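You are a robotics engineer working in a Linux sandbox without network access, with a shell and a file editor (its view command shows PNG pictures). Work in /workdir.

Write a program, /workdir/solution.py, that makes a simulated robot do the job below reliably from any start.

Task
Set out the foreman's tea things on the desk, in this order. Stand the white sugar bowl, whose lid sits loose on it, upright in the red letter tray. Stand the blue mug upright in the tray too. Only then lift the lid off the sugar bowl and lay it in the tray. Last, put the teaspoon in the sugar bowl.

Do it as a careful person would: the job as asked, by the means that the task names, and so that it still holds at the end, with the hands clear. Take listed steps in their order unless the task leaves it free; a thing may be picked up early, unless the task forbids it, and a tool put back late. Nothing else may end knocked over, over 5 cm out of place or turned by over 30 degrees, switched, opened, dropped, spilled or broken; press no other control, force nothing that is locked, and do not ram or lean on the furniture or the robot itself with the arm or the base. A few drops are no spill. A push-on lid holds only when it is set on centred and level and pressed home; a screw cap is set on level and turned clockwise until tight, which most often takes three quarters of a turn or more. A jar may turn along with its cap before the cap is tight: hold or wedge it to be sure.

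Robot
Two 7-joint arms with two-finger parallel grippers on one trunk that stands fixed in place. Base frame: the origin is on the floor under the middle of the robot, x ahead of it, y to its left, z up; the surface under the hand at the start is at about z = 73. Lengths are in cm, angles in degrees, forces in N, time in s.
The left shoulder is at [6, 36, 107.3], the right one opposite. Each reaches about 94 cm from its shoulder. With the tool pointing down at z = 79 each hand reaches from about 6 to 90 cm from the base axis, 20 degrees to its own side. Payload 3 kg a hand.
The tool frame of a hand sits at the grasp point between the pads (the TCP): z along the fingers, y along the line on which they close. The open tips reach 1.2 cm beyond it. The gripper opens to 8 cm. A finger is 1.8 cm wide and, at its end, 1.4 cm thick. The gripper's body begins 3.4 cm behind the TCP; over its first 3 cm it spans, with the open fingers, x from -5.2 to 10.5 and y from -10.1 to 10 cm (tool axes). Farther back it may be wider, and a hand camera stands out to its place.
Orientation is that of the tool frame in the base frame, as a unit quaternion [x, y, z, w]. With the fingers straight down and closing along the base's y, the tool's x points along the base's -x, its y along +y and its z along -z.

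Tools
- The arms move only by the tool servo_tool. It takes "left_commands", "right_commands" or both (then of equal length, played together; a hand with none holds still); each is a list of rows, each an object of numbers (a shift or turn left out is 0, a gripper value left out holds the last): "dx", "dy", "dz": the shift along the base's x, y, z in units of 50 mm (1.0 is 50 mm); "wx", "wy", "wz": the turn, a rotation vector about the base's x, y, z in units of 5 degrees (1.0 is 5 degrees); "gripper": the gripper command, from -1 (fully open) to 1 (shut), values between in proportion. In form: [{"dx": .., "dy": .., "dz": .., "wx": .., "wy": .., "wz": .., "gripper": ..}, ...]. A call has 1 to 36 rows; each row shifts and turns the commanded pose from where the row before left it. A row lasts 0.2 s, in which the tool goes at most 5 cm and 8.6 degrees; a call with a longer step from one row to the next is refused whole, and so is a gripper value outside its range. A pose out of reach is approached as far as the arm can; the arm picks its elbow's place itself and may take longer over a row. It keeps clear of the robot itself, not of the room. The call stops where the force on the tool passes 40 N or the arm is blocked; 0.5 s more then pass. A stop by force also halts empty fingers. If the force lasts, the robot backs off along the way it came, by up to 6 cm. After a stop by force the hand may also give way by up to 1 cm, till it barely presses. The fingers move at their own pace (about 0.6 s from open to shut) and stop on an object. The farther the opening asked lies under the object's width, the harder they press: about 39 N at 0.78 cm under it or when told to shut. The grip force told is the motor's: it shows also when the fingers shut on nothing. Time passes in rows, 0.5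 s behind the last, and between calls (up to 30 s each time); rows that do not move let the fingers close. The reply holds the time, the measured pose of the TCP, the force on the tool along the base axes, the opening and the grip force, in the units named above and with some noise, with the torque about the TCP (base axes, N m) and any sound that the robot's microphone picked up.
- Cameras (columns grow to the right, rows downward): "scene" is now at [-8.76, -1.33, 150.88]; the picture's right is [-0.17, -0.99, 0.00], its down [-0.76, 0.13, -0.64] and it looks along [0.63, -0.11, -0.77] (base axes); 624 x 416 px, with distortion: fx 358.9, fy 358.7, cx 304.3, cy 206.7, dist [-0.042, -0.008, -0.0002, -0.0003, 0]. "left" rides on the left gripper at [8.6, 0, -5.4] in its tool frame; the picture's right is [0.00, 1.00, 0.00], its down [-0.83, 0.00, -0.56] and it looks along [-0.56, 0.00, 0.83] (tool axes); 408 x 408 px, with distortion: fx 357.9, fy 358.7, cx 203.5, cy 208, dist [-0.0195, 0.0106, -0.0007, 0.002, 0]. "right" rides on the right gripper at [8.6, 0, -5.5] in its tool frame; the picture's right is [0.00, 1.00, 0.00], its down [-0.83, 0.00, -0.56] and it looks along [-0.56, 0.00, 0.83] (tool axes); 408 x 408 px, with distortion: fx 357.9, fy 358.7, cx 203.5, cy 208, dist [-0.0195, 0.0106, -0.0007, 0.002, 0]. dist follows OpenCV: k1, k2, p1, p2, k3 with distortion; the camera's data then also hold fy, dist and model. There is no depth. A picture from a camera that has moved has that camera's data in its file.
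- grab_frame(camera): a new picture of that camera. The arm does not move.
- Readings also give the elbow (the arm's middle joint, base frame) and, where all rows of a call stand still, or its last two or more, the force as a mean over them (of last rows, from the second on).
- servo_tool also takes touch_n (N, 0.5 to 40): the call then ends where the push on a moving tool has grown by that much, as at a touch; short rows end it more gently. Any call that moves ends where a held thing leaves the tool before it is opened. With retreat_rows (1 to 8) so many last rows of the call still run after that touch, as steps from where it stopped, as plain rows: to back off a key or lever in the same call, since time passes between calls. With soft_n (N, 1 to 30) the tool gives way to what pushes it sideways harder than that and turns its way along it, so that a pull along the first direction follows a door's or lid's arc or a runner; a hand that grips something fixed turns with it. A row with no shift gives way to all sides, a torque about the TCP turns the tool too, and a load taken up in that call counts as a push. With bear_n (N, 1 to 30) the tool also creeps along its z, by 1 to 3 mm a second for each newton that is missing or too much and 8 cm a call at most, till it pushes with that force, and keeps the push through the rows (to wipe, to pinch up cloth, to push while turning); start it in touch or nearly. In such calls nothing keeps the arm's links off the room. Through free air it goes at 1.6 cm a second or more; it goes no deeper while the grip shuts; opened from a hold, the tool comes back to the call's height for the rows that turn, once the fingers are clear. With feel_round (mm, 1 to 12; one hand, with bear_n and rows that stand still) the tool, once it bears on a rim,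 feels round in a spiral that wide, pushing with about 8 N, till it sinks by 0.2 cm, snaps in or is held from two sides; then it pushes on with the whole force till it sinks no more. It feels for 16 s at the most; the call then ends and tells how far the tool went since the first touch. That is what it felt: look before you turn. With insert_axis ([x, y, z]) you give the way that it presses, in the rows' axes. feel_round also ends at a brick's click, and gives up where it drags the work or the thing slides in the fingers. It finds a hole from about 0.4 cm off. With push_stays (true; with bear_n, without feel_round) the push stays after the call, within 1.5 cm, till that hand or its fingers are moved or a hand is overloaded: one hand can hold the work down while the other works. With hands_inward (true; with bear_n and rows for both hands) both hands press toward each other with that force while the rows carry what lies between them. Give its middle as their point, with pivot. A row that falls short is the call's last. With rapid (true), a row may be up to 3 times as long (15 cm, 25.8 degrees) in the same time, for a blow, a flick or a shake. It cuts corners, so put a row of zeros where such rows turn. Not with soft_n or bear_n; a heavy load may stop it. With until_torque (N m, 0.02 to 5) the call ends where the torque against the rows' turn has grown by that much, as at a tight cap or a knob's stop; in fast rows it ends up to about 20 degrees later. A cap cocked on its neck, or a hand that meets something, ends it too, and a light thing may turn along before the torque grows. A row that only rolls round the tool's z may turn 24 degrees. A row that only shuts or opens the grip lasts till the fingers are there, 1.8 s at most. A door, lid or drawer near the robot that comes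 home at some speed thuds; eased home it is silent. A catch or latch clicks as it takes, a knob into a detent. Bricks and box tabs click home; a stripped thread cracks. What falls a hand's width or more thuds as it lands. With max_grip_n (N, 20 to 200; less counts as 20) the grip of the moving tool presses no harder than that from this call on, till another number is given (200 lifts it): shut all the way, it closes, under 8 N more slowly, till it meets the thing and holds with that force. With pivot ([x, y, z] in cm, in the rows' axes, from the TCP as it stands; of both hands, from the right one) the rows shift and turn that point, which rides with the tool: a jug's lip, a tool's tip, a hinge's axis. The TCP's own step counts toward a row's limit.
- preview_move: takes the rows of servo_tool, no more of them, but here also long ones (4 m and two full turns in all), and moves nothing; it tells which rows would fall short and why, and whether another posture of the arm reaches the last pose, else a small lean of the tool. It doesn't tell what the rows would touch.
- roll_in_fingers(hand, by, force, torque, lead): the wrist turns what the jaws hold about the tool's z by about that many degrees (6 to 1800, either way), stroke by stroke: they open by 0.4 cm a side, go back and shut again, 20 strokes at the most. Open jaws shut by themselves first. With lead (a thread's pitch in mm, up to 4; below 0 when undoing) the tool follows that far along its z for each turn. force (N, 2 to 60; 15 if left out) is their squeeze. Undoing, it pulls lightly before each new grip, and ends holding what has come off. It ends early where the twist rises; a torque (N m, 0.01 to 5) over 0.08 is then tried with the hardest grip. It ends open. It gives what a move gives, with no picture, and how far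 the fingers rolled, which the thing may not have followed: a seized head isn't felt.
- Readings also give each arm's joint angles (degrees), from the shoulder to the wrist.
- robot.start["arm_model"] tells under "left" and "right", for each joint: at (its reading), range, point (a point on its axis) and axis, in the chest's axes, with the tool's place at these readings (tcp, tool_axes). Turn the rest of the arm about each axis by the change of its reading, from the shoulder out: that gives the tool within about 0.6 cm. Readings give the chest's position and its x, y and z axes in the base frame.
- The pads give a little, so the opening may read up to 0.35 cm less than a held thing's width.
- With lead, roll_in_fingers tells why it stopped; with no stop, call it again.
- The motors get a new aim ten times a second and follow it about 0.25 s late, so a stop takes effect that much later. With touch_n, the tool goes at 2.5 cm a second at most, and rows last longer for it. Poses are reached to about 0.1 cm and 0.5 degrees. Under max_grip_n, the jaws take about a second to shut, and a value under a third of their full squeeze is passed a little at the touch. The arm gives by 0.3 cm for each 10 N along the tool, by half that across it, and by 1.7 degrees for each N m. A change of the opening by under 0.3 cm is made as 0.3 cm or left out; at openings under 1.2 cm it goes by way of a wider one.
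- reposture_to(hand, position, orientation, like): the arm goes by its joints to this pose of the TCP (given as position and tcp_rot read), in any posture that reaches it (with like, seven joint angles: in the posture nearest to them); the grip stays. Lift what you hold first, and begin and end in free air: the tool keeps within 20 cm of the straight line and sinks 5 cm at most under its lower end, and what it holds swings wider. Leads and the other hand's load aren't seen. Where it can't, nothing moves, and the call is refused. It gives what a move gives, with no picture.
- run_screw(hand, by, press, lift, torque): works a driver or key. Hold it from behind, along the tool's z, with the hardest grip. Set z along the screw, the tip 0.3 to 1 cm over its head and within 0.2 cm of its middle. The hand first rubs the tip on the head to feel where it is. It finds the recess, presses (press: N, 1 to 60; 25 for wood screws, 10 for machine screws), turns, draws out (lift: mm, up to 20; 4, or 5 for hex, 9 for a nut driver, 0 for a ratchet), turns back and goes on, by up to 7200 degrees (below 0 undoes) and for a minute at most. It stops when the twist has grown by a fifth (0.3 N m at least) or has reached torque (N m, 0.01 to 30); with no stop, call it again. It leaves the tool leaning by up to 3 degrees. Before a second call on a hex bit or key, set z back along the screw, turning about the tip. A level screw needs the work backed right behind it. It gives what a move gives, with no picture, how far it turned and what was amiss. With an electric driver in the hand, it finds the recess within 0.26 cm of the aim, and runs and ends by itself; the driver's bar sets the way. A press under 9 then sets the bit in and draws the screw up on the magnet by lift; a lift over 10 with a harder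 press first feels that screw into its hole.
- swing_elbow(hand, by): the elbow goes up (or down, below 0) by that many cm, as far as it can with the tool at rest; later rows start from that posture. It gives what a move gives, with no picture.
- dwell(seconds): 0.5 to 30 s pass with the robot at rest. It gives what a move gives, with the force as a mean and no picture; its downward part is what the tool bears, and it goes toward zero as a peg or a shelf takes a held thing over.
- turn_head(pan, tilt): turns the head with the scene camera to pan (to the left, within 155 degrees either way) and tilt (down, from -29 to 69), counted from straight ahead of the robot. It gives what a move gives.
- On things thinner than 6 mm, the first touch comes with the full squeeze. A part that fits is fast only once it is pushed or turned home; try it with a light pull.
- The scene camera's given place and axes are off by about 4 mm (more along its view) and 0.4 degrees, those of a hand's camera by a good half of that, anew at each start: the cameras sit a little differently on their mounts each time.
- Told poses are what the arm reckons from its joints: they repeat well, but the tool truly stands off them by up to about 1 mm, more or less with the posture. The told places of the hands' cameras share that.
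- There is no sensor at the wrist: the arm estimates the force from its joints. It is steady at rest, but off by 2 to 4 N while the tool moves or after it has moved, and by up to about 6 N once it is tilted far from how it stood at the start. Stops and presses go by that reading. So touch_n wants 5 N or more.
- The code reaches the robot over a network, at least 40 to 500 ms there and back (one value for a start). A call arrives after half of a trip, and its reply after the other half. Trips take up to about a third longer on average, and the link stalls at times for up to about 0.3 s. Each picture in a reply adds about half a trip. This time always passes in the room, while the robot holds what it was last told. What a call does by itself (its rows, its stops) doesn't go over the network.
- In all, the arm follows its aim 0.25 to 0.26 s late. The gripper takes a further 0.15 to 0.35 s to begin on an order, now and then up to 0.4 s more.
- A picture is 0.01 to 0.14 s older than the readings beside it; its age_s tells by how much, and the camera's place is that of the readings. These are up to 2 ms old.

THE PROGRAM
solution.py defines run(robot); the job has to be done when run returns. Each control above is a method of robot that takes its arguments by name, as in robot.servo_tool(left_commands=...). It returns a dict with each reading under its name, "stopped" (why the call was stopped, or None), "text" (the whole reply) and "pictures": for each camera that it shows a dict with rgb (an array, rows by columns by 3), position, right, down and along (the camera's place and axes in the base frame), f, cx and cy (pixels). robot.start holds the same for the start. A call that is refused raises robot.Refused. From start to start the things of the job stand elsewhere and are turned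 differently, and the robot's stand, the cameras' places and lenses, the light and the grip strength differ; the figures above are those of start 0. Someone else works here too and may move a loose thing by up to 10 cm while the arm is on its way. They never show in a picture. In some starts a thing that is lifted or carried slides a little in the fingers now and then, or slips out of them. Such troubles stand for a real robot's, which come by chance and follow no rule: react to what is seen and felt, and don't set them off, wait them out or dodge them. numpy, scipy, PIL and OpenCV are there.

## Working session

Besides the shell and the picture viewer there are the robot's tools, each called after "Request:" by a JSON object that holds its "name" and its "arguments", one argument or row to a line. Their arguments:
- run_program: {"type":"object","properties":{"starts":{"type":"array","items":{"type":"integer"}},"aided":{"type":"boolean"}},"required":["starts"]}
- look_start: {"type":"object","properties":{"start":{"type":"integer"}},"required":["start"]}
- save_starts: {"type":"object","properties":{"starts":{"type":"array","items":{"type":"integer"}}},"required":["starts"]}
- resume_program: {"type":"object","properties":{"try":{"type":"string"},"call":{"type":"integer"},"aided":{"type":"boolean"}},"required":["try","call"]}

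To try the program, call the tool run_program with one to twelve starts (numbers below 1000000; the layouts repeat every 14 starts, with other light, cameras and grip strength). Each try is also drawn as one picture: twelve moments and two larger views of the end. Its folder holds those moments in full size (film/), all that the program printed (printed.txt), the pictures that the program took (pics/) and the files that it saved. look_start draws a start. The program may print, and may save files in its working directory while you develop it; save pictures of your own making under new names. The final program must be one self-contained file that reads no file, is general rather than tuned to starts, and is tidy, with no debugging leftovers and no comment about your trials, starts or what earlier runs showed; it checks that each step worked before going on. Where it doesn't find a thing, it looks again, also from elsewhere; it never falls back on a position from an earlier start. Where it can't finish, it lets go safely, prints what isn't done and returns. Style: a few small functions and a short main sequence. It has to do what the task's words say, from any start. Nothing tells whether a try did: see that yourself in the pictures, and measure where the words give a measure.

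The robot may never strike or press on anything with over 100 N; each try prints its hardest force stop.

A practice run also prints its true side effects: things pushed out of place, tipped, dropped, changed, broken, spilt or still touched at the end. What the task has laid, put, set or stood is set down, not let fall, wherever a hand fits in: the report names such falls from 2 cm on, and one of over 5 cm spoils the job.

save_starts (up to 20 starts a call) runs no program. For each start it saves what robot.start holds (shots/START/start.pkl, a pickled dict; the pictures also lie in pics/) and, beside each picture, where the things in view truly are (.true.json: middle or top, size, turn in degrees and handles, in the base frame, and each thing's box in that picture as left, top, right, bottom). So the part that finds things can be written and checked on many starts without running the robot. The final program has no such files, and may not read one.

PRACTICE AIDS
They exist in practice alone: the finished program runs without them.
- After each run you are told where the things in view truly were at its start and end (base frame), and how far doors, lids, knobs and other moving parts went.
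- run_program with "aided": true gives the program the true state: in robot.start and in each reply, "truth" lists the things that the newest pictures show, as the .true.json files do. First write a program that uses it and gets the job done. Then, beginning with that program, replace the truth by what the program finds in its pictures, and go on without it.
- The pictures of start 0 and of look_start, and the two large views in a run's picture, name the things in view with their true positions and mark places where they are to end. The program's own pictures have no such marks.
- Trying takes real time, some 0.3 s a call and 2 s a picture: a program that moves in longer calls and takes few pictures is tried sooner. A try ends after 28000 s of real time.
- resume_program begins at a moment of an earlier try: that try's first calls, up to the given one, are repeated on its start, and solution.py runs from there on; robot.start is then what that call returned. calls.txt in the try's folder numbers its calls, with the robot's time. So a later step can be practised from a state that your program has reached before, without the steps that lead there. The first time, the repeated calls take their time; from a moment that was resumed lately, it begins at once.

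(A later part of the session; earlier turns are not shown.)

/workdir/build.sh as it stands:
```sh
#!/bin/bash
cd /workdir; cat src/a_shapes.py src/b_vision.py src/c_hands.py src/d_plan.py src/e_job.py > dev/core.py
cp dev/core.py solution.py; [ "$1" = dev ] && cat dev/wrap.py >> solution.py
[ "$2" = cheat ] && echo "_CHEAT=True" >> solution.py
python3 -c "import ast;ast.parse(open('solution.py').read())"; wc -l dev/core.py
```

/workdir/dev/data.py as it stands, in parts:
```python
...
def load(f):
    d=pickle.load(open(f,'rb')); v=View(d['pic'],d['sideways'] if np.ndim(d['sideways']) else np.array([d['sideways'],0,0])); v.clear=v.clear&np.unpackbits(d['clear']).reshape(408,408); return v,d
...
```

Request:
{"name": "run_program", "arguments": {
  "starts": [41,42,43,44,45,46,47,48,49,50]
}}

```text
start 41: the program ran to its end; ended at 248 s after 129 calls; force stops 0; side effects: none; picture: runs/023_start41/film.png
truly, at the start (base frame, cm): sugar bowl middle [73.0, 13.0, 76.2], turned 180.0 degrees; card tray top [67.1, -26.7, 73.4], turned -7.0 degrees; mug middle [85.8, 52.0, 77.7], turned 179.0 degrees; sugar bowl lid middle [73.0, 13.0, 80.6], turned 180.0 degrees; teaspoon middle [70.3, 45.1, 73.7], turned -132.0 degrees; letter tray middle [67.1, -26.7, 76.2], turned -7.0 degrees
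truly, at the end (base frame, cm): sugar bowl middle [62.8, -16.5, 76.6], turned -101.0 degrees; card tray top [67.1, -26.7, 73.4], turned -7.0 degrees; mug middle [60.6, -33.8, 78.1], turned 79.0 degrees; sugar bowl lid middle [73.2, -25.7, 75.2], turned 179.0 degrees; teaspoon middle [65.3, -16.3, 79.1], turned 170.0 degrees
truly, parts that move: monitor power button slides from 0 (shut) to 2 (open) mm: -0 at the start, -0 to -0 on the way, -0 at the end; top foremans desk drawer slides from 0 (shut) to 525 (open) mm: 0 at the start, 0 to 0 on the way, 0 at the end; middle foremans desk drawer slides from 0 (shut) to 525 (open) mm: 0 at the start, 0 to 0 on the way, 0 at the end; desk phone zero key slides from 0 (shut) to 2 (open) mm: -0 at the start, -0 to -0 on the way, -0 at the end; desk phone nine key slides from 0 (shut) to 2 (open) mm: -0 at the start, -0 to -0 on the way, -0 at the end

start 42: the program ran to its end; ended at 300 s after 149 calls; force stops 0; side effects: none; picture: runs/023_start42/film.png
truly, at the start (base frame, cm): sugar bowl middle [73.0, 3.0, 76.2], turned 180.0 degrees; card tray top [68.6, -41.1, 73.4], turned 170.0 degrees; mug middle [66.2, 22.2, 77.7], turned 176.0 degrees; sugar bowl lid middle [73.0, 3.0, 80.6], turned -180.0 degrees; teaspoon middle [65.2, 34.4, 73.7], turned -170.0 degrees; letter tray middle [68.6, -41.1, 76.2], turned 170.0 degrees
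truly, at the end (base frame, cm): sugar bowl middle [75.5, -32.6, 76.6], turned 178.0 degrees; card tray top [68.6, -41.1, 73.4], turned 170.0 degrees; mug middle [71.5, -50.5, 78.1], turned 129.0 degrees; sugar bowl lid middle [63.1, -38.3, 75.2], turned 112.0 degrees; teaspoon middle [75.1, -35.1, 79.0], turned 90.0 degrees; letter tray middle [68.6, -41.1, 76.2], turned 170.0 degrees
truly, parts that move: monitor power button slides from 0 (shut) to 2 (open) mm: -0 at the start, -0 to -0 on the way, -0 at the end; top foremans desk drawer slides from 0 (shut) to 525 (open) mm: 0 at the start, 0 to 0 on the way, 0 at the end; middle foremans desk drawer slides from 0 (shut) to 525 (open) mm: 0 at the start, 0 to 0 on the way, 0 at the end; desk phone zero key slides from 0 (shut) to 2 (open) mm: -0 at the start, -0 to -0 on the way, -0 at the end; desk phone nine key slides from 0 (shut) to 2 (open) mm: -0 at the start, -0 to -0 on the way, -0 at the end

start 43: the program ran to its end; ended at 254 s after 129 calls; force stops 0; side effects: none; picture: runs/023_start43/film.png
truly, at the start (base frame, cm): sugar bowl middle [73.0, 13.0, 76.2], turned 180.0 degrees; card tray top [73.1, -27.0, 73.4], turned 10.0 degrees; mug middle [76.1, 48.8, 77.7], turned -43.0 degrees; sugar bowl lid middle [73.0, 13.0, 80.6], turned -180.0 degrees; teaspoon middle [78.3, 30.0, 73.7], turned 140.0 degrees; letter tray middle [73.1, -27.0, 76.2], turned 10.0 degrees
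truly, at the end (base frame, cm): sugar bowl middle [77.1, -16.3, 76.6], turned -158.0 degrees; card tray top [73.1, -27.0, 73.4], turned 10.0 degrees; mug middle [66.0, -20.1, 78.1], turned -99.0 degrees; sugar bowl lid middle [75.1, -36.8, 75.2], turned -178.0 degrees; teaspoon middle [79.0, -18.2, 79.2], turned 135.0 degrees
truly, parts that move: monitor power button slides from 0 (shut) to 2 (open) mm: -0 at the start, -0 to -0 on the way, -0 at the end; top foremans desk drawer slides from 0 (shut) to 525 (open) mm: 0 at the start, 0 to 0 on the way, 0 at the end; middle foremans desk drawer slides from 0 (shut) to 525 (open) mm: 0 at the start, 0 to 0 on the way, 0 at the end; desk phone zero key slides from 0 (shut) to 2 (open) mm: -0 at the start, -0 to -0 on the way, -0 at the end; desk phone nine key slides from 0 (shut) to 2 (open) mm: -0 at the start, -0 to -0 on the way, -0 at the end

start 44: the program ran to its end; ended at 246 s after 128 calls; force stops 0; side effects: none; picture: runs/023_start44/film.png
truly, at the start (base frame, cm): sugar bowl middle [73.0, 13.0, 76.2], turned 180.0 degrees; card tray top [71.5, -30.0, 73.4], turned 13.0 degrees; mug middle [88.1, 41.1, 77.7], turned -106.0 degrees; sugar bowl lid middle [73.0, 13.0, 80.6], turned 180.0 degrees; teaspoon middle [60.4, 47.1, 73.7], turned -102.0 degrees; letter tray middle [71.5, -30.0, 76.2], turned 13.0 degrees
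truly, at the end (base frame, cm): sugar bowl middle [74.9, -19.4, 76.6], turned -160.0 degrees; card tray top [71.5, -30.0, 73.4], turned 13.0 degrees; mug middle [63.4, -23.7, 78.1], turned -104.0 degrees; sugar bowl lid middle [76.0, -35.3, 75.2], turned 178.0 degrees; teaspoon middle [75.9, -17.2, 79.1], turned -123.0 degrees
truly, parts that move: monitor power button slides from 0 (shut) to 2 (open) mm: -0 at the start, -0 to -0 on the way, -0 at the end; top foremans desk drawer slides from 0 (shut) to 525 (open) mm: 0 at the start, 0 to 0 on the way, 0 at the end; middle foremans desk drawer slides from 0 (shut) to 525 (open) mm: 0 at the start, 0 to 0 on the way, 0 at the end; desk phone zero key slides from 0 (shut) to 2 (open) mm: -0 at the start, -0 to -0 on the way, -0 at the end; desk phone nine key slides from 0 (shut) to 2 (open) mm: -0 at the start, -0 to -0 on the way, -0 at the end

start 45: the program ran to its end; ended at 239 s after 111 calls; force stops 0; side effects: none; picture: runs/023_start45/film.png
truly, at the start (base frame, cm): sugar bowl middle [73.0, 3.0, 76.2], turned 180.0 degrees; card tray top [71.2, -28.7, 73.4], turned 10.0 degrees; mug middle [61.0, 37.8, 77.7], turned 51.0 degrees; sugar bowl lid middle [73.0, 3.0, 80.6], turned 180.0 degrees; teaspoon middle [62.1, 19.0, 73.7], turned 108.0 degrees; letter tray middle [71.2, -28.7, 76.2], turned 10.0 degrees
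truly, at the end (base frame, cm): sugar bowl middle [75.1, -18.3, 76.6], turned -162.0 degrees; card tray top [71.2, -28.7, 73.4], turned 10.0 degrees; mug middle [64.4, -22.1, 78.1], turned -79.0 degrees; sugar bowl lid middle [66.4, -35.8, 75.2], turned -162.0 degrees; teaspoon middle [75.9, -20.8, 79.1], turned 128.0 degrees
truly, parts that move: monitor power button slides from 0 (shut) to 2 (open) mm: -0 at the start, -0 to -0 on the way, -0 at the end; top foremans desk drawer slides from 0 (shut) to 525 (open) mm: 0 at the start, 0 to 0 on the way, 0 at the end; desk phone zero key slides from 0 (shut) to 2 (open) mm: -0 at the start, -0 to -0 on the way, -0 at the end; middle foremans desk drawer slides from 0 (shut) to 525 (open) mm: 0 at the start, 0 to 0 on the way, 0 at the end

start 46: the program ran to its end; ended at 408 s after 188 calls; force stops 0; side effects: none; picture: runs/023_start46/film.png
truly, at the start (base frame, cm): sugar bowl middle [73.0, 13.0, 76.2], turned 180.0 degrees; card tray top [70.9, -12.6, 73.4], turned 84.0 degrees; mug middle [91.3, 24.2, 77.7], turned 107.0 degrees; sugar bowl lid middle [73.0, 13.0, 80.6], turned 180.0 degrees; teaspoon middle [60.2, 8.0, 73.7], turned -164.0 degrees; letter tray middle [70.9, -12.6, 76.2], turned 84.0 degrees
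truly, at the end (base frame, cm): sugar bowl middle [61.2, -12.0, 76.6], turned 96.0 degrees; card tray top [70.9, -12.6, 73.4], turned 84.0 degrees; mug middle [70.7, -16.1, 78.1], turned 73.0 degrees; sugar bowl lid middle [80.8, -13.9, 75.2], turned -179.0 degrees; teaspoon middle [59.6, -13.9, 79.1], turned 36.0 degrees
truly, parts that move: monitor power button slides from 0 (shut) to 2 (open) mm: -0 at the start, -0 to -0 on the way, -0 at the end; top foremans desk drawer slides from 0 (shut) to 525 (open) mm: 0 at the start, 0 to 0 on the way, 0 at the end; desk phone zero key slides from 0 (shut) to 2 (open) mm: -0 at the start, -0 to -0 on the way, -0 at the end; middle foremans desk drawer slides from 0 (shut) to 525 (open) mm: 0 at the start, 0 to 0 on the way, 0 at the end
spoon: there is no room for the hand
spoon: stopped in row 4 (left hand): the held thing left the tool; the commanded pose is now the measured one
spoon: there is no room for the hand

start 47: the program ran to its end; ended at 249 s after 105 calls; force stops 0; side effects: none; picture: runs/023_start47/film.png
truly, at the start (base frame, cm): sugar bowl middle [73.0, 3.0, 76.2], turned 180.0 degrees; card tray top [73.7, -16.9, 73.4], turned 87.0 degrees; mug middle [59.6, 11.6, 77.7], turned 85.0 degrees; sugar bowl lid middle [73.0, 3.0, 80.6], turned 180.0 degrees; teaspoon middle [84.6, 9.0, 73.7], turned -91.0 degrees; letter tray middle [73.7, -16.9, 76.2], turned 87.0 degrees
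truly, at the end (base frame, cm): sugar bowl middle [64.4, -10.7, 76.6], turned -120.0 degrees; card tray top [73.7, -16.9, 73.4], turned 87.0 degrees; mug middle [65.5, -20.5, 78.1], turned 39.0 degrees; sugar bowl lid middle [79.7, -17.3, 75.2], turned -156.0 degrees; teaspoon middle [66.6, -9.2, 79.1], turned -163.0 degrees
truly, parts that move: monitor power button slides from 0 (shut) to 2 (open) mm: -0 at the start, -0 to -0 on the way, -0 at the end; top foremans desk drawer slides from 0 (shut) to 525 (open) mm: 0 at the start, 0 to 0 on the way, 0 at the end

start 48: the program ran to its end; ended at 637 s after 252 calls; force stops 0; side effects: none; picture: runs/023_start48/film.png
truly, at the start (base frame, cm): sugar bowl middle [73.0, 8.0, 76.2], turned 180.0 degrees; card tray top [69.2, -20.1, 73.4], turned 85.0 degrees; mug middle [67.3, 37.7, 77.7], turned -2.0 degrees; sugar bowl lid middle [73.0, 8.0, 80.6], turned 180.0 degrees; teaspoon middle [81.6, 32.2, 73.7], turned -5.0 degrees; letter tray middle [69.2, -20.1, 76.2], turned 85.0 degrees
truly, at the end (base frame, cm): sugar bowl middle [59.9, -19.5, 76.6], turned -134.0 degrees; card tray top [69.2, -20.1, 73.4], turned 85.0 degrees; mug middle [71.2, -14.3, 78.1], turned 16.0 degrees; sugar bowl lid middle [74.6, -26.8, 75.2], turned -114.0 degrees; teaspoon middle [57.9, -17.6, 79.2], turned -45.0 degrees
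truly, parts that move: monitor power button slides from 0 (shut) to 2 (open) mm: -0 at the start, -0 to -0 on the way, -0 at the end; top foremans desk drawer slides from 0 (shut) to 525 (open) mm: 0 at the start, 0 to 0 on the way, 0 at the end; desk phone zero key slides from 0 (shut) to 2 (open) mm: -0 at the start, -0 to -0 on the way, -0 at the end; middle foremans desk drawer slides from 0 (shut) to 525 (open) mm: 0 at the start, 0 to 0 on the way, 0 at the end; desk phone nine key slides from 0 (shut) to 2 (open) mm: -0 at the start, -0 to -0 on the way, -0 at the end
spoon: the arm fell short
spoon: the arm fell short
spoon: the arm fell short
spoon: the arm fell short
spoon: the arm fell short

start 49: the program ran to its end; ended at 241 s after 116 calls; force stops 0; side effects: none; picture: runs/023_start49/film.png
truly, at the start (base frame, cm): sugar bowl middle [73.0, 8.0, 76.2], turned 180.0 degrees; card tray top [66.8, -19.8, 73.4], turned -178.0 degrees; mug middle [66.6, 24.6, 77.7], turned 132.0 degrees; sugar bowl lid middle [73.0, 8.0, 80.6], turned 180.0 degrees; teaspoon middle [70.8, 39.9, 73.7], turned 149.0 degrees; letter tray middle [66.8, -19.8, 76.2], turned -178.0 degrees
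truly, at the end (base frame, cm): sugar bowl middle [66.5, -10.3, 76.6], turned 130.0 degrees; card tray top [66.8, -19.8, 73.4], turned -178.0 degrees; mug middle [62.2, -27.8, 78.1], turned 78.0 degrees; sugar bowl lid middle [73.4, -29.7, 75.2], turned -168.0 degrees; teaspoon middle [67.4, -12.8, 79.1], turned 128.0 degrees
truly, parts that move: monitor power button slides from 0 (shut) to 2 (open) mm: -0 at the start, -0 to -0 on the way, -0 at the end; top foremans desk drawer slides from 0 (shut) to 525 (open) mm: 0 at the start, 0 to 0 on the way, 0 at the end; middle foremans desk drawer slides from 0 (shut) to 525 (open) mm: 0 at the start, 0 to 0 on the way, 0 at the end; desk phone zero key slides from 0 (shut) to 2 (open) mm: -0 at the start, -0 to -0 on the way, -0 at the end; desk phone nine key slides from 0 (shut) to 2 (open) mm: -0 at the start, -0 to -0 on the way, -0 at the end

start 50: the program ran to its end; ended at 348 s after 176 calls; force stops 0; side effects: none; picture: runs/023_start50/film.png
truly, at the start (base frame, cm): sugar bowl middle [73.0, 13.0, 76.2], turned 180.0 degrees; card tray top [70.2, -23.0, 73.4], turned 180.0 degrees; mug middle [66.4, 52.6, 77.7], turned 56.0 degrees; sugar bowl lid middle [73.0, 13.0, 80.6], turned 180.0 degrees; teaspoon middle [72.5, 24.5, 73.7], turned 7.0 degrees; letter tray middle [70.2, -23.0, 76.2], turned 180.0 degrees
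truly, at the end (base frame, cm): sugar bowl middle [65.2, -13.8, 76.6], turned -61.0 degrees; card tray top [70.2, -23.0, 73.4], turned 180.0 degrees; mug middle [66.1, -33.8, 78.1], turned -43.0 degrees; sugar bowl lid middle [76.4, -21.1, 75.2], turned -121.0 degrees; teaspoon middle [67.7, -13.5, 79.1], turned 170.0 degrees
truly, parts that move: monitor power button slides from 0 (shut) to 2 (open) mm: -0 at the start, -0 to -0 on the way, -0 at the end; top foremans desk drawer slides from 0 (shut) to 525 (open) mm: 0 at the start, 0 to 0 on the way, 0 at the end; middle foremans desk drawer slides from 0 (shut) to 525 (open) mm: 0 at the start, 0 to 0 on the way, 0 at the end; desk phone zero key slides from 0 (shut) to 2 (open) mm: -0 at the start, -0 to -0 on the way, -0 at the end
bowl: stopped in row 6 (right hand): the held thing left the tool; the commanded pose is now the measured one
bowl: it slid in the fingers
```

```bash
cd /workdir; cmp solution.py dev/core.py && echo same; cp solution.py dev/final_023.py; ls runs/023_start48 runs/023_start48/film | head -30; head -c 1500 runs/023_start48/calls.txt; echo; wc -l runs/023_start48/calls.txt; sed -n 95,135p runs/023_start48/calls.txt | cut -c1-220
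```

```text
same
runs/023_start48:
calls.txt
film
film.png
pics
printed.txt
solution.py

runs/023_start48/film:
00_0s.png
01_27s.png
02_61s.png
03_84s.png
04_113s.png
05_149s.png
06_204s.png
07_263s.png
08_329s.png
09_414s.png
10_541s.png
11_637s.png
1 0.2 s grab_frame
2 3.3 s servo_tool
3 3.7 s grab_frame
4 6.4 s servo_tool
5 6.9 s grab_frame
6 9.7 s servo_tool
7 10.2 s grab_frame
8 12.8 s servo_tool
9 16.5 s servo_tool
10 18.9 s servo_tool
11 19.4 s grab_frame
12 26.6 s servo_tool
13 27.1 s grab_frame
14 31.5 s servo_tool
15 35.5 s servo_tool
16 36.0 s grab_frame
17 40.8 s servo_tool
18 41.2 s grab_frame
19 44.7 s servo_tool
20 49.1 s servo_tool
21 49.6 s grab_frame
22 52.6 s servo_tool
23 53.1 s grab_frame
24 55.1 s servo_tool
25 58.7 s servo_tool
26 60.6 s servo_tool
27 62.8 s servo_tool
28 64.5 s servo_tool
29 66.7 s servo_tool
30 68.2 s servo_tool
31 72.1 s servo_tool
32 72.6 s grab_frame
33 74.8 s servo_tool
34 78.1 s servo_tool
35 79.9 s servo_tool
36 81.8 s servo_tool
37 83.6 s servo_tool
38 85.8 s servo_tool
39 86.2 s grab_frame
40 91.1 s servo_tool
41 94.5 s servo_tool
42 95.0 s grab_frame
43 100.2 s servo_tool
44 102.8 s servo_tool
45 105.2 s servo_tool
46 105.8 s grab_frame
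47 109.1 s servo_tool
48 109.5 s grab_frame
49 112.8 s servo_tool
50 116.0 s servo_tool
51 117.9 s servo_tool
52 120.1 s servo_tool
53 121.6 s servo_tool
54 127.4 s servo_tool
55 127.9 s grab_frame
56 133.3 s servo_tool
57 136.3 s servo_tool
58 138.4 s servo_tool
59 140.2 s servo_tool
60 142.6 s servo_tool
61 143.1 s grab_frame
62 148.9 s servo_tool
63 152.4 s servo_tool
64 152.9 s grab_frame
65 156.8 s servo_tool
66 159.7 s servo_tool
67 160.1 s grab_frame
68 162.3 s servo_tool
69 162.8 s grab_frame
70 164.8 s servo_tool
71 167.4 s servo_
252 runs/023_start48/calls.txt
95 225.1 s servo_tool
96 226.7 s servo_tool
97 232.1 s servo_tool
98 234.0 s servo_tool
99 238.5 s servo_tool
100 239.9 s servo_tool
101 243.1 s servo_tool
102 245.4 s servo_tool
103 246.6 s servo_tool
104 248.3 s servo_tool
105 253.1 s servo_tool
106 256.4 s servo_tool
107 256.9 s grab_frame
108 263.4 s servo_tool
109 266.5 s servo_tool
110 267.0 s grab_frame
111 272.5 s servo_tool
112 272.9 s grab_frame
113 276.8 s servo_tool
114 277.2 s grab_frame
115 280.3 s servo_tool
116 282.7 s servo_tool
117 285.3 s servo_tool
118 287.9 s servo_tool
119 289.9 s servo_tool
120 291.5 s servo_tool
121 296.3 s servo_tool
122 298.1 s servo_tool
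123 301.9 s servo_tool
124 303.2 s servo_tool
125 306.4 s servo_tool
126 309.1 s servo_tool
127 310.3 s servo_tool
128 312.1 s servo_tool
129 316.0 s servo_tool
130 319.4 s servo_tool
131 320.0 s grab_frame
132 326.2 s servo_tool
133 329.2 s servo_tool
134 329.6 s grab_frame
135 334.7 s servo_tool
```

View /workdir/runs/023_start48/film.png

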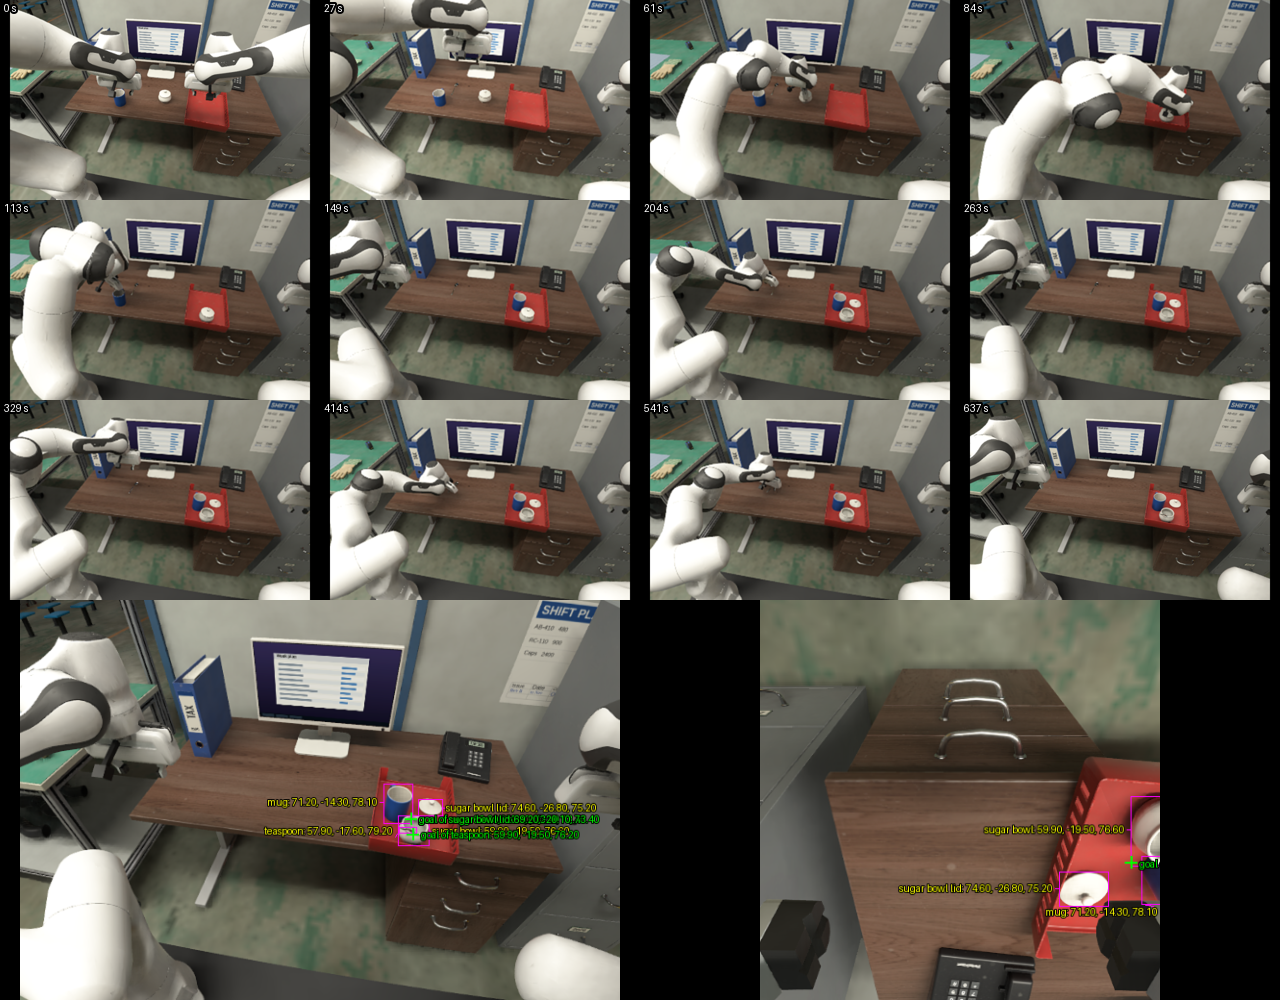

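View /workdir/runs/023_start46/film.png

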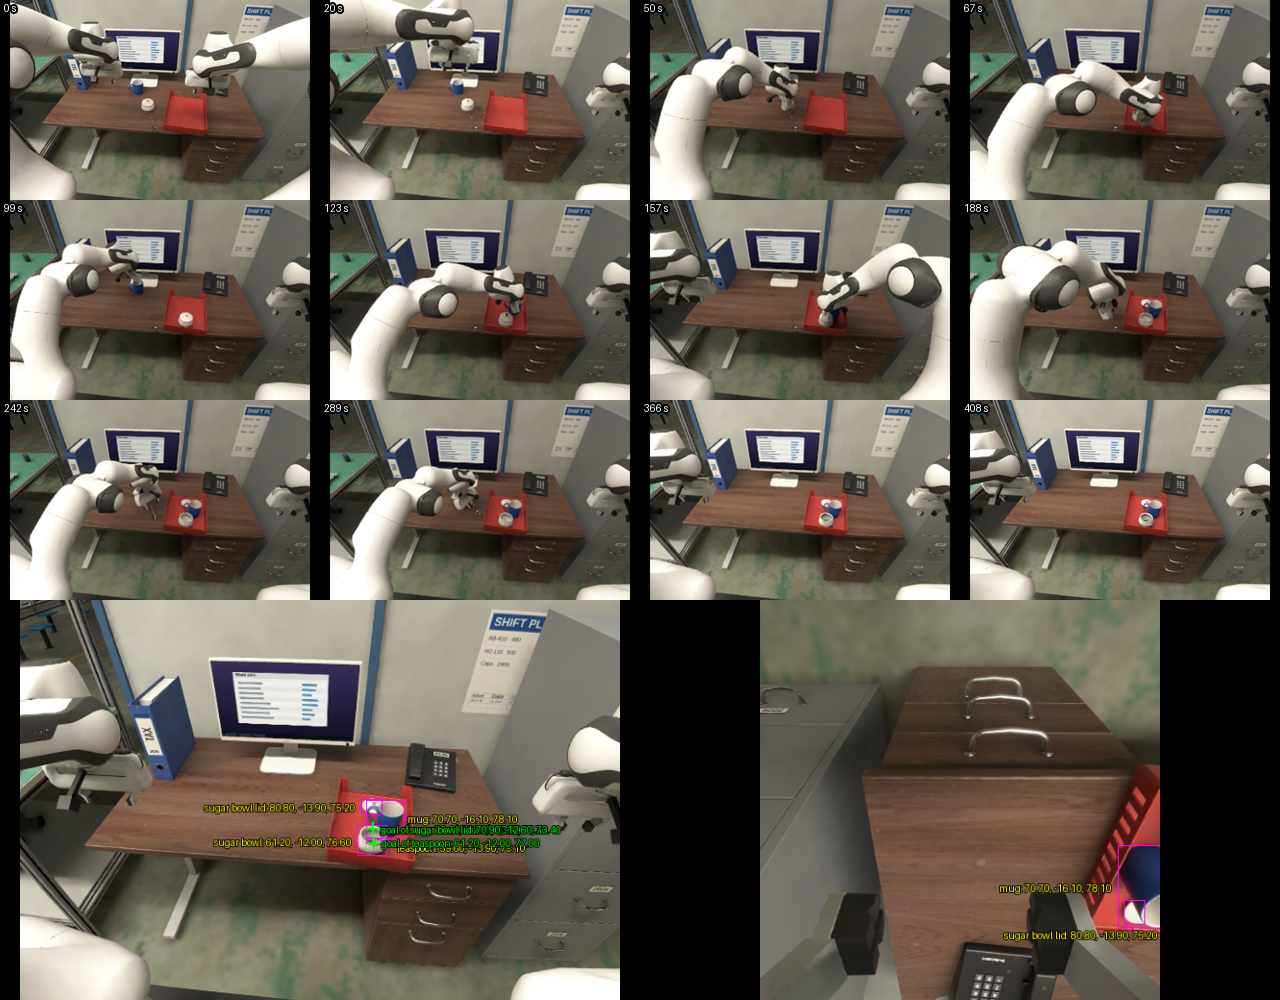

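View /workdir/runs/023_start50/film.png

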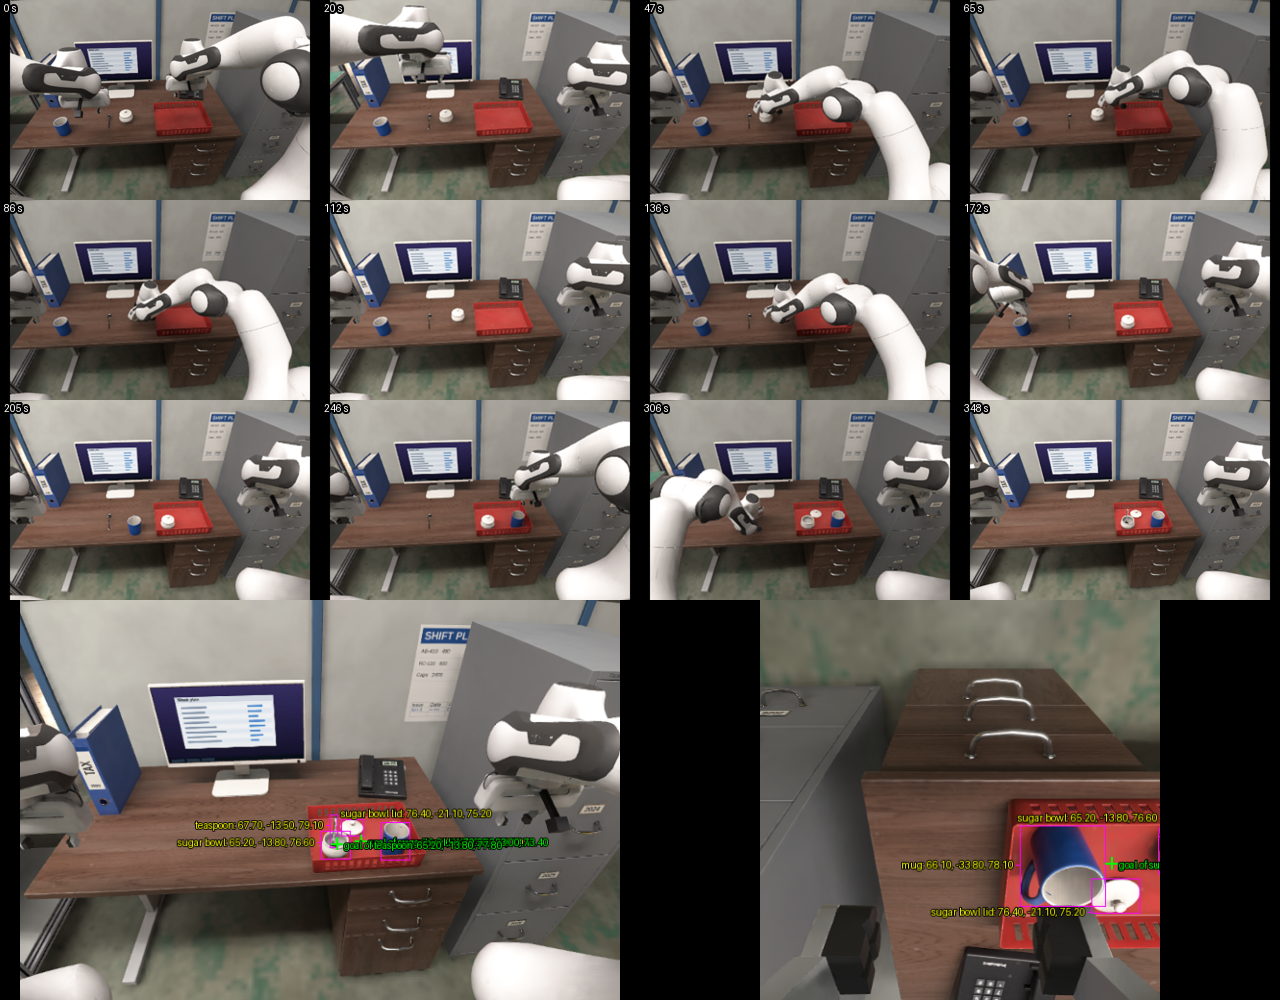

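```bash
cd /workdir; ./build.sh dev
```

```text
1127 dev/core.py
```

Request:
{"name": "run_program", "arguments": {
  "starts": [46,48],
  "aided": true
}}

```text
start 46: the program ran to its end; ended at 259 s after 127 calls; force stops 0; side effects: none; picture: runs/024_start46/film.png
truly, at the start (base frame, cm): sugar bowl middle [73.0, 13.0, 76.2], turned 180.0 degrees; card tray top [70.9, -12.6, 73.4], turned 84.0 degrees; mug middle [91.3, 24.2, 77.7], turned 107.0 degrees; sugar bowl lid middle [73.0, 13.0, 80.6], turned 180.0 degrees; teaspoon middle [60.2, 8.0, 73.7], turned -164.0 degrees; letter tray middle [70.9, -12.6, 76.2], turned 84.0 degrees
truly, at the end (base frame, cm): sugar bowl middle [61.4, -11.8, 76.6], turned 120.0 degrees; card tray top [70.9, -12.6, 73.4], turned 84.0 degrees; mug middle [72.4, -7.3, 78.1], turned 24.0 degrees; sugar bowl lid middle [76.1, -19.4, 75.2], turned 125.0 degrees; teaspoon middle [61.7, -14.4, 79.1], turned 78.0 degrees
truly, parts that move: monitor power button slides from 0 (shut) to 2 (open) mm: -0 at the start, -0 to -0 on the way, -0 at the end; top foremans desk drawer slides from 0 (shut) to 525 (open) mm: 0 at the start, 0 to 0 on the way, 0 at the end; desk phone zero key slides from 0 (shut) to 2 (open) mm: -0 at the start, -0 to -0 on the way, -0 at the end; middle foremans desk drawer slides from 0 (shut) to 525 (open) mm: 0 at the start, 0 to 0 on the way, 0 at the end

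start 48: the program ran to its end; ended at 712 s after 286 calls; force stops 0; side effects: none; picture: runs/024_start48/film.png
truly, at the start (base frame, cm): sugar bowl middle [73.0, 8.0, 76.2], turned 180.0 degrees; card tray top [69.2, -20.1, 73.4], turned 85.0 degrees; mug middle [67.3, 37.7, 77.7], turned -2.0 degrees; sugar bowl lid middle [73.0, 8.0, 80.6], turned 180.0 degrees; teaspoon middle [81.6, 32.2, 73.7], turned -5.0 degrees; letter tray middle [69.2, -20.1, 76.2], turned 85.0 degrees
truly, at the end (base frame, cm): sugar bowl middle [59.9, -19.5, 76.6], turned -134.0 degrees; card tray top [69.2, -20.1, 73.4], turned 85.0 degrees; mug middle [71.3, -14.1, 78.1], turned 16.0 degrees; sugar bowl lid middle [74.6, -26.8, 75.2], turned -114.0 degrees; teaspoon middle [58.0, -17.6, 79.2], turned -39.0 degrees
truly, parts that move: monitor power button slides from 0 (shut) to 2 (open) mm: -0 at the start, -0 to -0 on the way, -0 at the end; top foremans desk drawer slides from 0 (shut) to 525 (open) mm: 0 at the start, 0 to 0 on the way, 0 at the end; desk phone zero key slides from 0 (shut) to 2 (open) mm: -0 at the start, -0 to -0 on the way, -0 at the end; middle foremans desk drawer slides from 0 (shut) to 525 (open) mm: 0 at the start, 0 to 0 on the way, 0 at the end; desk phone nine key slides from 0 (shut) to 2 (open) mm: -0 at the start, -0 to -0 on the way, -0 at the end
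spoon: the spoon is not to be seen
spoon: the arm fell short
spoon: the arm fell short
spoon: the arm fell short
spoon: the arm fell short
spoon: the arm fell short
spoon: the arm fell short
```

```bash
cd /workdir; awk '/^LOOK/{n=$2} n>=19&&n<=30' runs/024_start48/log.txt | grep -v '^HELD' | sed -e 's/, /,/g' -e 's/ F=\[[^]]*\]//' | cut -c1-175 | head -110
```

```text
LOOK 19 0.4s | tray q0.41 e=[-0.09,-0.19] -0
PLAN spoon left c=8.4 h=1 g=[78.9,32.5,74.4,-25.0,22.0] r=[63.1,-17.6,82.3,-150.0,-34.0] goal=[63.0,-17.7,79.5],210 0.4s
  197.8 r n=8  [39.95,-47.03,107.95,0.57,0.12,0.23] w=4.59 j=[7,-38,-22,150,-14,66,-6]  
  202.0 l n=12  [75.38,34.01,83.62,-24.67,21.87,0.42] w=3.6 j=[133,-56,-129,103,-62,28,11]  
  205.1 l n=4  [75.41,33.92,83.64,-24.68,21.98,0.44] w=8.0 j=[133,-56,-129,103,-62,28,11]  
LOOK 20 1.8s | spoon q0.30 e=[-0.11,-0.02] 0
PLAN spoon left c=6.0 h=1 g=[79.1,32.4,74.4,-25.0,22.0] r=[63.1,-17.6,82.3,-150.0,-34.0] goal=[63.0,-17.7,79.5],210 0.4s
MOVED spoon [81.6,32.2,73.7] -5.0 -> [82.7,38.6,73.7] -6.0 tilt 0
  210.0 l n=2  [78.94,32.38,78.21,-24.78,22.11,0.38] w=8.0 j=[141,-65,-134,92,-65,29,11]  
LOOK 21 1.9s LOST ['spoon']
MISHAP <run_path>.Mishap: the spoon is not to be seen
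  216.6 l n=15  [39.92,46.85,107.87,-0.12,0.57,0.34] w=8.0 j=[38,-53,-47,149,-37,77,15]  
  219.4 r n=8  [51.97,-20.29,115.97,0.34,0.0,0.23] w=4.59 j=[22,-14,-3,120,0,73,19]  
LOOK 22 3.7s | tray q0.42 e=[0.01,-0.26] -0 LOST ['spoon']
  226.1 r n=8  [39.96,-47.06,108.02,0.34,0.12,0.46] w=4.59 j=[7,-38,-22,150,-14,66,-6]  
  229.3 l n=10  [74.45,32.33,97.93,-2.75,-0.12,0.34] w=8.0 j=[140,-44,-124,90,-38,68,22]  
LOOK 23 1.4s | spoon q0.26 e=[-0.02,-0.1] 1
PLAN spoon left c=8.0 h=1 g=[80.2,38.7,74.4,-25.0,22.0] r=[63.1,-17.6,82.3,-150.0,-34.0] goal=[63.0,-17.7,79.5],210 0.4s
  234.8 l n=7  [76.71,40.07,83.61,-24.95,22.21,0.55] w=8.0 j=[129,-58,-130,100,-58,29,2]  
LOOK 24 1.1s | spoon q0.31 e=[-0.08,0.03] 1
PLAN spoon left c=5.7 h=1 g=[80.2,38.9,74.4,-25.3,22.0] r=[63.1,-17.6,82.3,-150.0,-34.0] goal=[63.0,-17.7,79.5],210 0.4s
  238.3 l n=2  [80.09,38.63,78.14,-25.25,22.13,0.35] w=8.0 j=[138,-66,-134,89,-58,29,0]  
LOOK 25 1.3s | spoon q0.26 e=[0.06,-0.0] 0
PLAN spoon left c=5.7 h=1 g=[80.3,38.8,74.4,-25.8,22.0] r=[63.1,-17.6,82.3,-150.0,-34.0] goal=[63.0,-17.7,79.5],210 0.4s
  241.9 l n=1  [80.2,38.64,78.11,-25.64,22.25,0.46] w=8.0 j=[138,-67,-134,88,-58,29,-1]  
  244.3 l n=7 T [80.23,38.66,74.76,-25.64,22.25,0.46] w=8.0 j=[139,-70,-136,86,-59,27,0]  
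  246.4 l n=6 T [80.25,38.66,74.49,-25.57,22.21,0.07] w=8.0 j=[139,-71,-136,85,-59,27,-1] STOP the force on the tool changed by as much as w 
MOVED spoon [82.7,38.6,73.7] -6.0 -> [82.7,38.3,73.7] -6.0 tilt 18
  248.8 l n=4  [80.26,38.67,74.5,-25.59,22.19,0.19] w=1.27 j=[139,-71,-136,85,-59,27,-1]  
MOVED spoon [82.7,38.3,73.7] -6.0 -> [82.6,37.8,74.1] -15.0 tilt 92
  251.4 l n=4  [80.26,38.67,74.52,-25.58,22.08,0.17] w=0.2 j=[139,-71,-136,85,-59,27,-1]  
  253.0 l n=3  [80.25,38.63,76.0,-25.59,22.19,0.19] w=0.2 j=[138,-69,-135,86,-59,28,-1]  
PLAN spoon left c=6.3 h=1 g=[80.3,38.8,74.4,-5.8,22.0] r=[63.1,-17.6,82.3,-150.0,-34.0] goal=[63.0,-17.7,79.5],210 0.5s
  258.4 l n=28  [68.29,3.1,87.96,-104.27,-13.48,0.44] w=0.2 j=[164,-89,-88,80,-98,102,-42]  
MISHAP <run_path>.Mishap: the arm fell short
  260.2 l n=4  [68.31,3.13,87.94,-104.2,-13.45,0.29] w=0.2 j=[164,-89,-88,80,-98,102,-42]  
  264.6 l n=17  [80.39,38.78,76.89,-25.84,21.94,-0.29] w=0.2 j=[127,-86,-113,85,-85,46,4]  
  265.9 l n=2 T [80.35,38.81,75.91,-25.95,21.83,-0.3] w=0.2 j=[128,-86,-115,84,-84,44,4]  
  269.1 l n=12 T [80.46,38.8,74.48,-26.12,22.39,-0.13] w=0.2 j=[128,-87,-116,83,-84,43,4] STOP the force on the tool changed by as much as w 
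RELEASE spoon
  271.7 l n=4  [80.44,38.89,74.49,-26.12,22.39,-0.13] w=8.0 j=[128,-87,-116,83,-84,43,4]  
  272.9 l n=1  [80.44,38.88,74.9,-26.12,22.39,-0.13] w=8.0 j=[128,-86,-115,83,-84,43,4]  
  274.7 l n=4  [80.35,38.87,81.87,-26.12,22.28,-0.16] w=8.0 j=[125,-81,-111,88,-81,47,4]  
  278.6 l n=15  [39.99,46.98,107.95,0.23,-0.11,0.34] w=8.0 j=[51,-66,-54,146,-48,88,25]  
  281.4 r n=8  [51.99,-20.35,115.96,0.34,0.0,0.23] w=4.59 j=[22,-14,-2,120,0,73,19]  
LOOK 26 2.5s | tray q0.42 e=[0.01,-0.19] -0 LOST ['spoon']
  287.6 r n=8  [39.99,-47.02,107.96,0.23,0.0,0.34] w=4.59 j=[6,-38,-22,150,-14,66,-6]  
  290.4 l n=9  [73.39,38.61,98.06,2.52,-0.57,0.24] w=8.0 j=[126,-55,-107,90,-54,76,29]  
LOOK 27 1.4s | spoon q0.20 e=[-0.04,0.0] 2
PLAN spoon left c=9.0 h=1 g=[80.8,39.7,74.4,-10.3,22.0] r=[63.5,-18.5,82.3,-165.0,-34.0] goal=[63.4,-18.6,79.5],195 0.4s
  295.0 l n=5  [77.15,40.38,83.7,-10.06,21.76,0.06] w=8.0 j=[123,-67,-118,98,-79,41,27]  
LOOK 28 1.1s | spoon q0.30 e=[0.13,-0.03] 2
PLAN spoon left c=6.7 h=1 g=[81.0,39.7,74.4,-9.7,22.0] r=[63.5,-18.5,82.3,-165.0,-34.0] goal=[63.4,-18.6,79.5],195 0.4s
  298.6 l n=2  [80.95,39.72,78.23,-9.45,21.52,-0.07] w=8.0 j=[132,-76,-122,85,-80,40,24]  
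LOOK 29 1.5s | spoon q0.26 e=[0.27,0.0] 3
PLAN spoon left c=6.6 h=1 g=[81.2,39.7,74.4,-9.4,22.0] r=[63.5,-18.5,82.3,-165.0,-34.0] goal=[63.4,-18.6,79.5],195 0.5s
  302.4 l n=1  [81.15,39.69,78.15,-9.57,21.63,-0.04] w=8.0 j=[132,-76,-122,85,-80,40,24]  
  304.9 l n=7 T [81.13,39.66,74.83,-9.09,21.64,-0.13] w=8.0 j=[134,-79,-124,82,-82,38,25]  
  307.2 l n=6 T [81.12,39.72,74.48,-8.99,21.63,-0.04] w=8.0 j=[134,-79,-124,82,-82,38,25] STOP the force on the tool changed by as much as w 
  309.8 l n=4  [81.13,39.72,74.49,-9.11,21.63,-0.01] w=1.27 j=[134,-79,-124,82,-82,38,25]  
  311.9 l n=4  [81.13,39.72,74.48,-9.11,21.63,-0.01] w=0.62 j=[134,-79,-124,82,-82,38,25]  
  313.5 l n=3  [81.11,39.74,75.93,-9.11,21.63,-0.01] w=0.62 j=[133,-78,-124,83,-82,39,25]  
PLAN spoon left c=7.5 h=1 g=[81.2,39.7,74.4,-9.4,22.0] r=[63.5,-18.5,82.3,-165.0,-34.0] goal=[63.4,-18.6,79.5],195 0.4s
  319.6 l n=32  [70.48,4.6,84.19,-103.15,-12.01,0.0] w=0.62 j=[164,-91,-91,76,-99,98,-44]  
MISHAP <run_path>.Mishap: the arm fell short
  321.4 l n=4  [70.48,4.59,84.2,-103.15,-12.01,0.0] w=0.62 j=[164,-91,-91,76,-99,98,-44]  
  326.2 l n=19  [81.12,39.76,76.95,-9.44,22.34,-0.12] w=0.62 j=[128,-85,-113,84,-92,47,25]  
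  327.6 l n=2 T [81.11,39.77,76.0,-9.59,22.21,0.01] w=0.62 j=[128,-86,-114,83,-93,46,25]  
  330.7 l n=12 T [81.11,39.76,74.5,-9.56,22.22,-0.11] w=0.62 j=[130,-85,-118,82,-90,43,25] STOP the force on the tool changed by as much as w 
RELEASE spoon
  333.4 l n=4  [81.12,39.76,74.5,-9.56,22.22,-0.11] w=8.0 j=[130,-85,-118,82,-90,43,25]  
  334.6 l n=1  [81.12,39.72,74.85,-9.59,22.21,0.01] w=8.0 j=[130,-84,-117,82,-90,43,25]  
  336.4 l n=4  [81.1,39.73,81.87,-9.59,22.1,0.0] w=8.0 j=[127,-78,-113,87,-86,48,25]  
  340.4 l n=15  [40.02,47.02,108.0,-0.0,0.34,0.23] w=8.0 j=[52,-67,-54,146,-49,89,25]  
  343.7 r n=8  [52.02,-20.33,115.94,0.23,0.0,0.34] w=4.59 j=[20,-14,-2,120,0,73,19]  
LOOK 30 3.2s | tray q0.42 e=[-0.02,-0.19] -0 LOST ['spoon']
  350.5 r n=8  [40.02,-46.97,107.94,0.23,0.0,0.34] w=4.59 j=[6,-37,-22,150,-14,66,-6]  
  353.6 l n=10  [74.06,39.42,98.0,2.98,-0.22,0.23] w=8.0 j=[126,-57,-106,89,-55,77,29]  
```

```bash
cd /workdir; ls runs/023_start46/pics | head -5; ls runs/023_start46/pics | wc -l; python3 - <<'E'
import glob,json
for f in sorted(glob.glob('runs/023_start46/pics/*.json'))[-26:]:
    j=json.load(open(f)); print(f[-16:],[round(x,1) for x in j['position']],[round(x,2) for x in j['along']])
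E
python3 - <<'E'
import pickle
s=pickle.load(open('/workdir/shots/0/start.pkl','rb'))
for j in s['arm_model']['left']['joints'] if 'joints' in s['arm_model']['left'] else s['arm_model']['left']: print(j)
E
```

```text
000_left.json
000_left.png
000_right.json
000_right.png
000_scene.json
112
s/116_right.json [43.4, -13.0, 121.3] [0.56, 0.0, -0.83]
cs/121_left.json [60.7, 18.6, 85.9] [-0.07, -0.81, -0.59]
cs/123_left.json [61.5, 14.8, 84.8] [-0.19, -0.79, -0.59]
s/136_right.json [43.4, -13.0, 121.3] [0.56, 0.0, -0.83]
s/137_right.json [43.4, -13.0, 121.3] [0.56, 0.0, -0.83]
cs/142_left.json [72.3, 9.7, 92.1] [0.04, 0.06, -1.0]
cs/144_left.json [69.9, 6.3, 87.3] [0.04, 0.06, -1.0]
s/160_right.json [43.4, -13.2, 121.3] [0.56, 0.0, -0.83]
cs/164_left.json [74.7, 11.5, 92.1] [0.04, 0.07, -1.0]
cs/166_left.json [72.9, 7.2, 87.3] [0.04, 0.07, -1.0]
cs/176_left.json [65.7, -7.5, 91.7] [-0.61, -0.62, -0.5]
cs/184_left.json [47.5, -3.6, 103.5] [0.41, -0.39, -0.83]
s/188_right.json [43.4, -13.0, 121.3] [0.56, 0.0, -0.83]
s/190_right.json [44.3, -20.4, 103.3] [0.52, 0.22, -0.82]
cs/193_left.json [45.5, 44.9, 121.4] [0.56, -0.0, -0.83]
cs/195_left.json [45.5, 14.8, 121.4] [0.56, 0.0, -0.83]
s/199_right.json [45.4, -10.0, 121.3] [0.57, 0.0, -0.82]
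s/201_right.json [45.4, -35.2, 121.4] [0.57, 0.01, -0.82]
s/203_right.json [57.4, -20.1, 121.3] [0.57, 0.0, -0.82]
s/205_right.json [35.3, -15.1, 121.3] [0.57, 0.0, -0.82]
cs/209_left.json [35.4, 24.9, 121.4] [0.56, 0.0, -0.83]
s/212_right.json [43.5, -13.1, 121.4] [0.57, 0.0, -0.82]
cs/216_left.json [68.0, 22.5, 103.5] [0.55, -0.12, -0.83]
cs/218_left.json [45.3, 44.9, 121.5] [0.57, -0.0, -0.82]
cs/220_left.json [45.4, 15.0, 121.4] [0.57, -0.0, -0.82]
s/223_right.json [45.4, -10.3, 121.4] [0.57, 0.0, -0.82]
at
range
point
axis
slides
tcp
tool_axes
```

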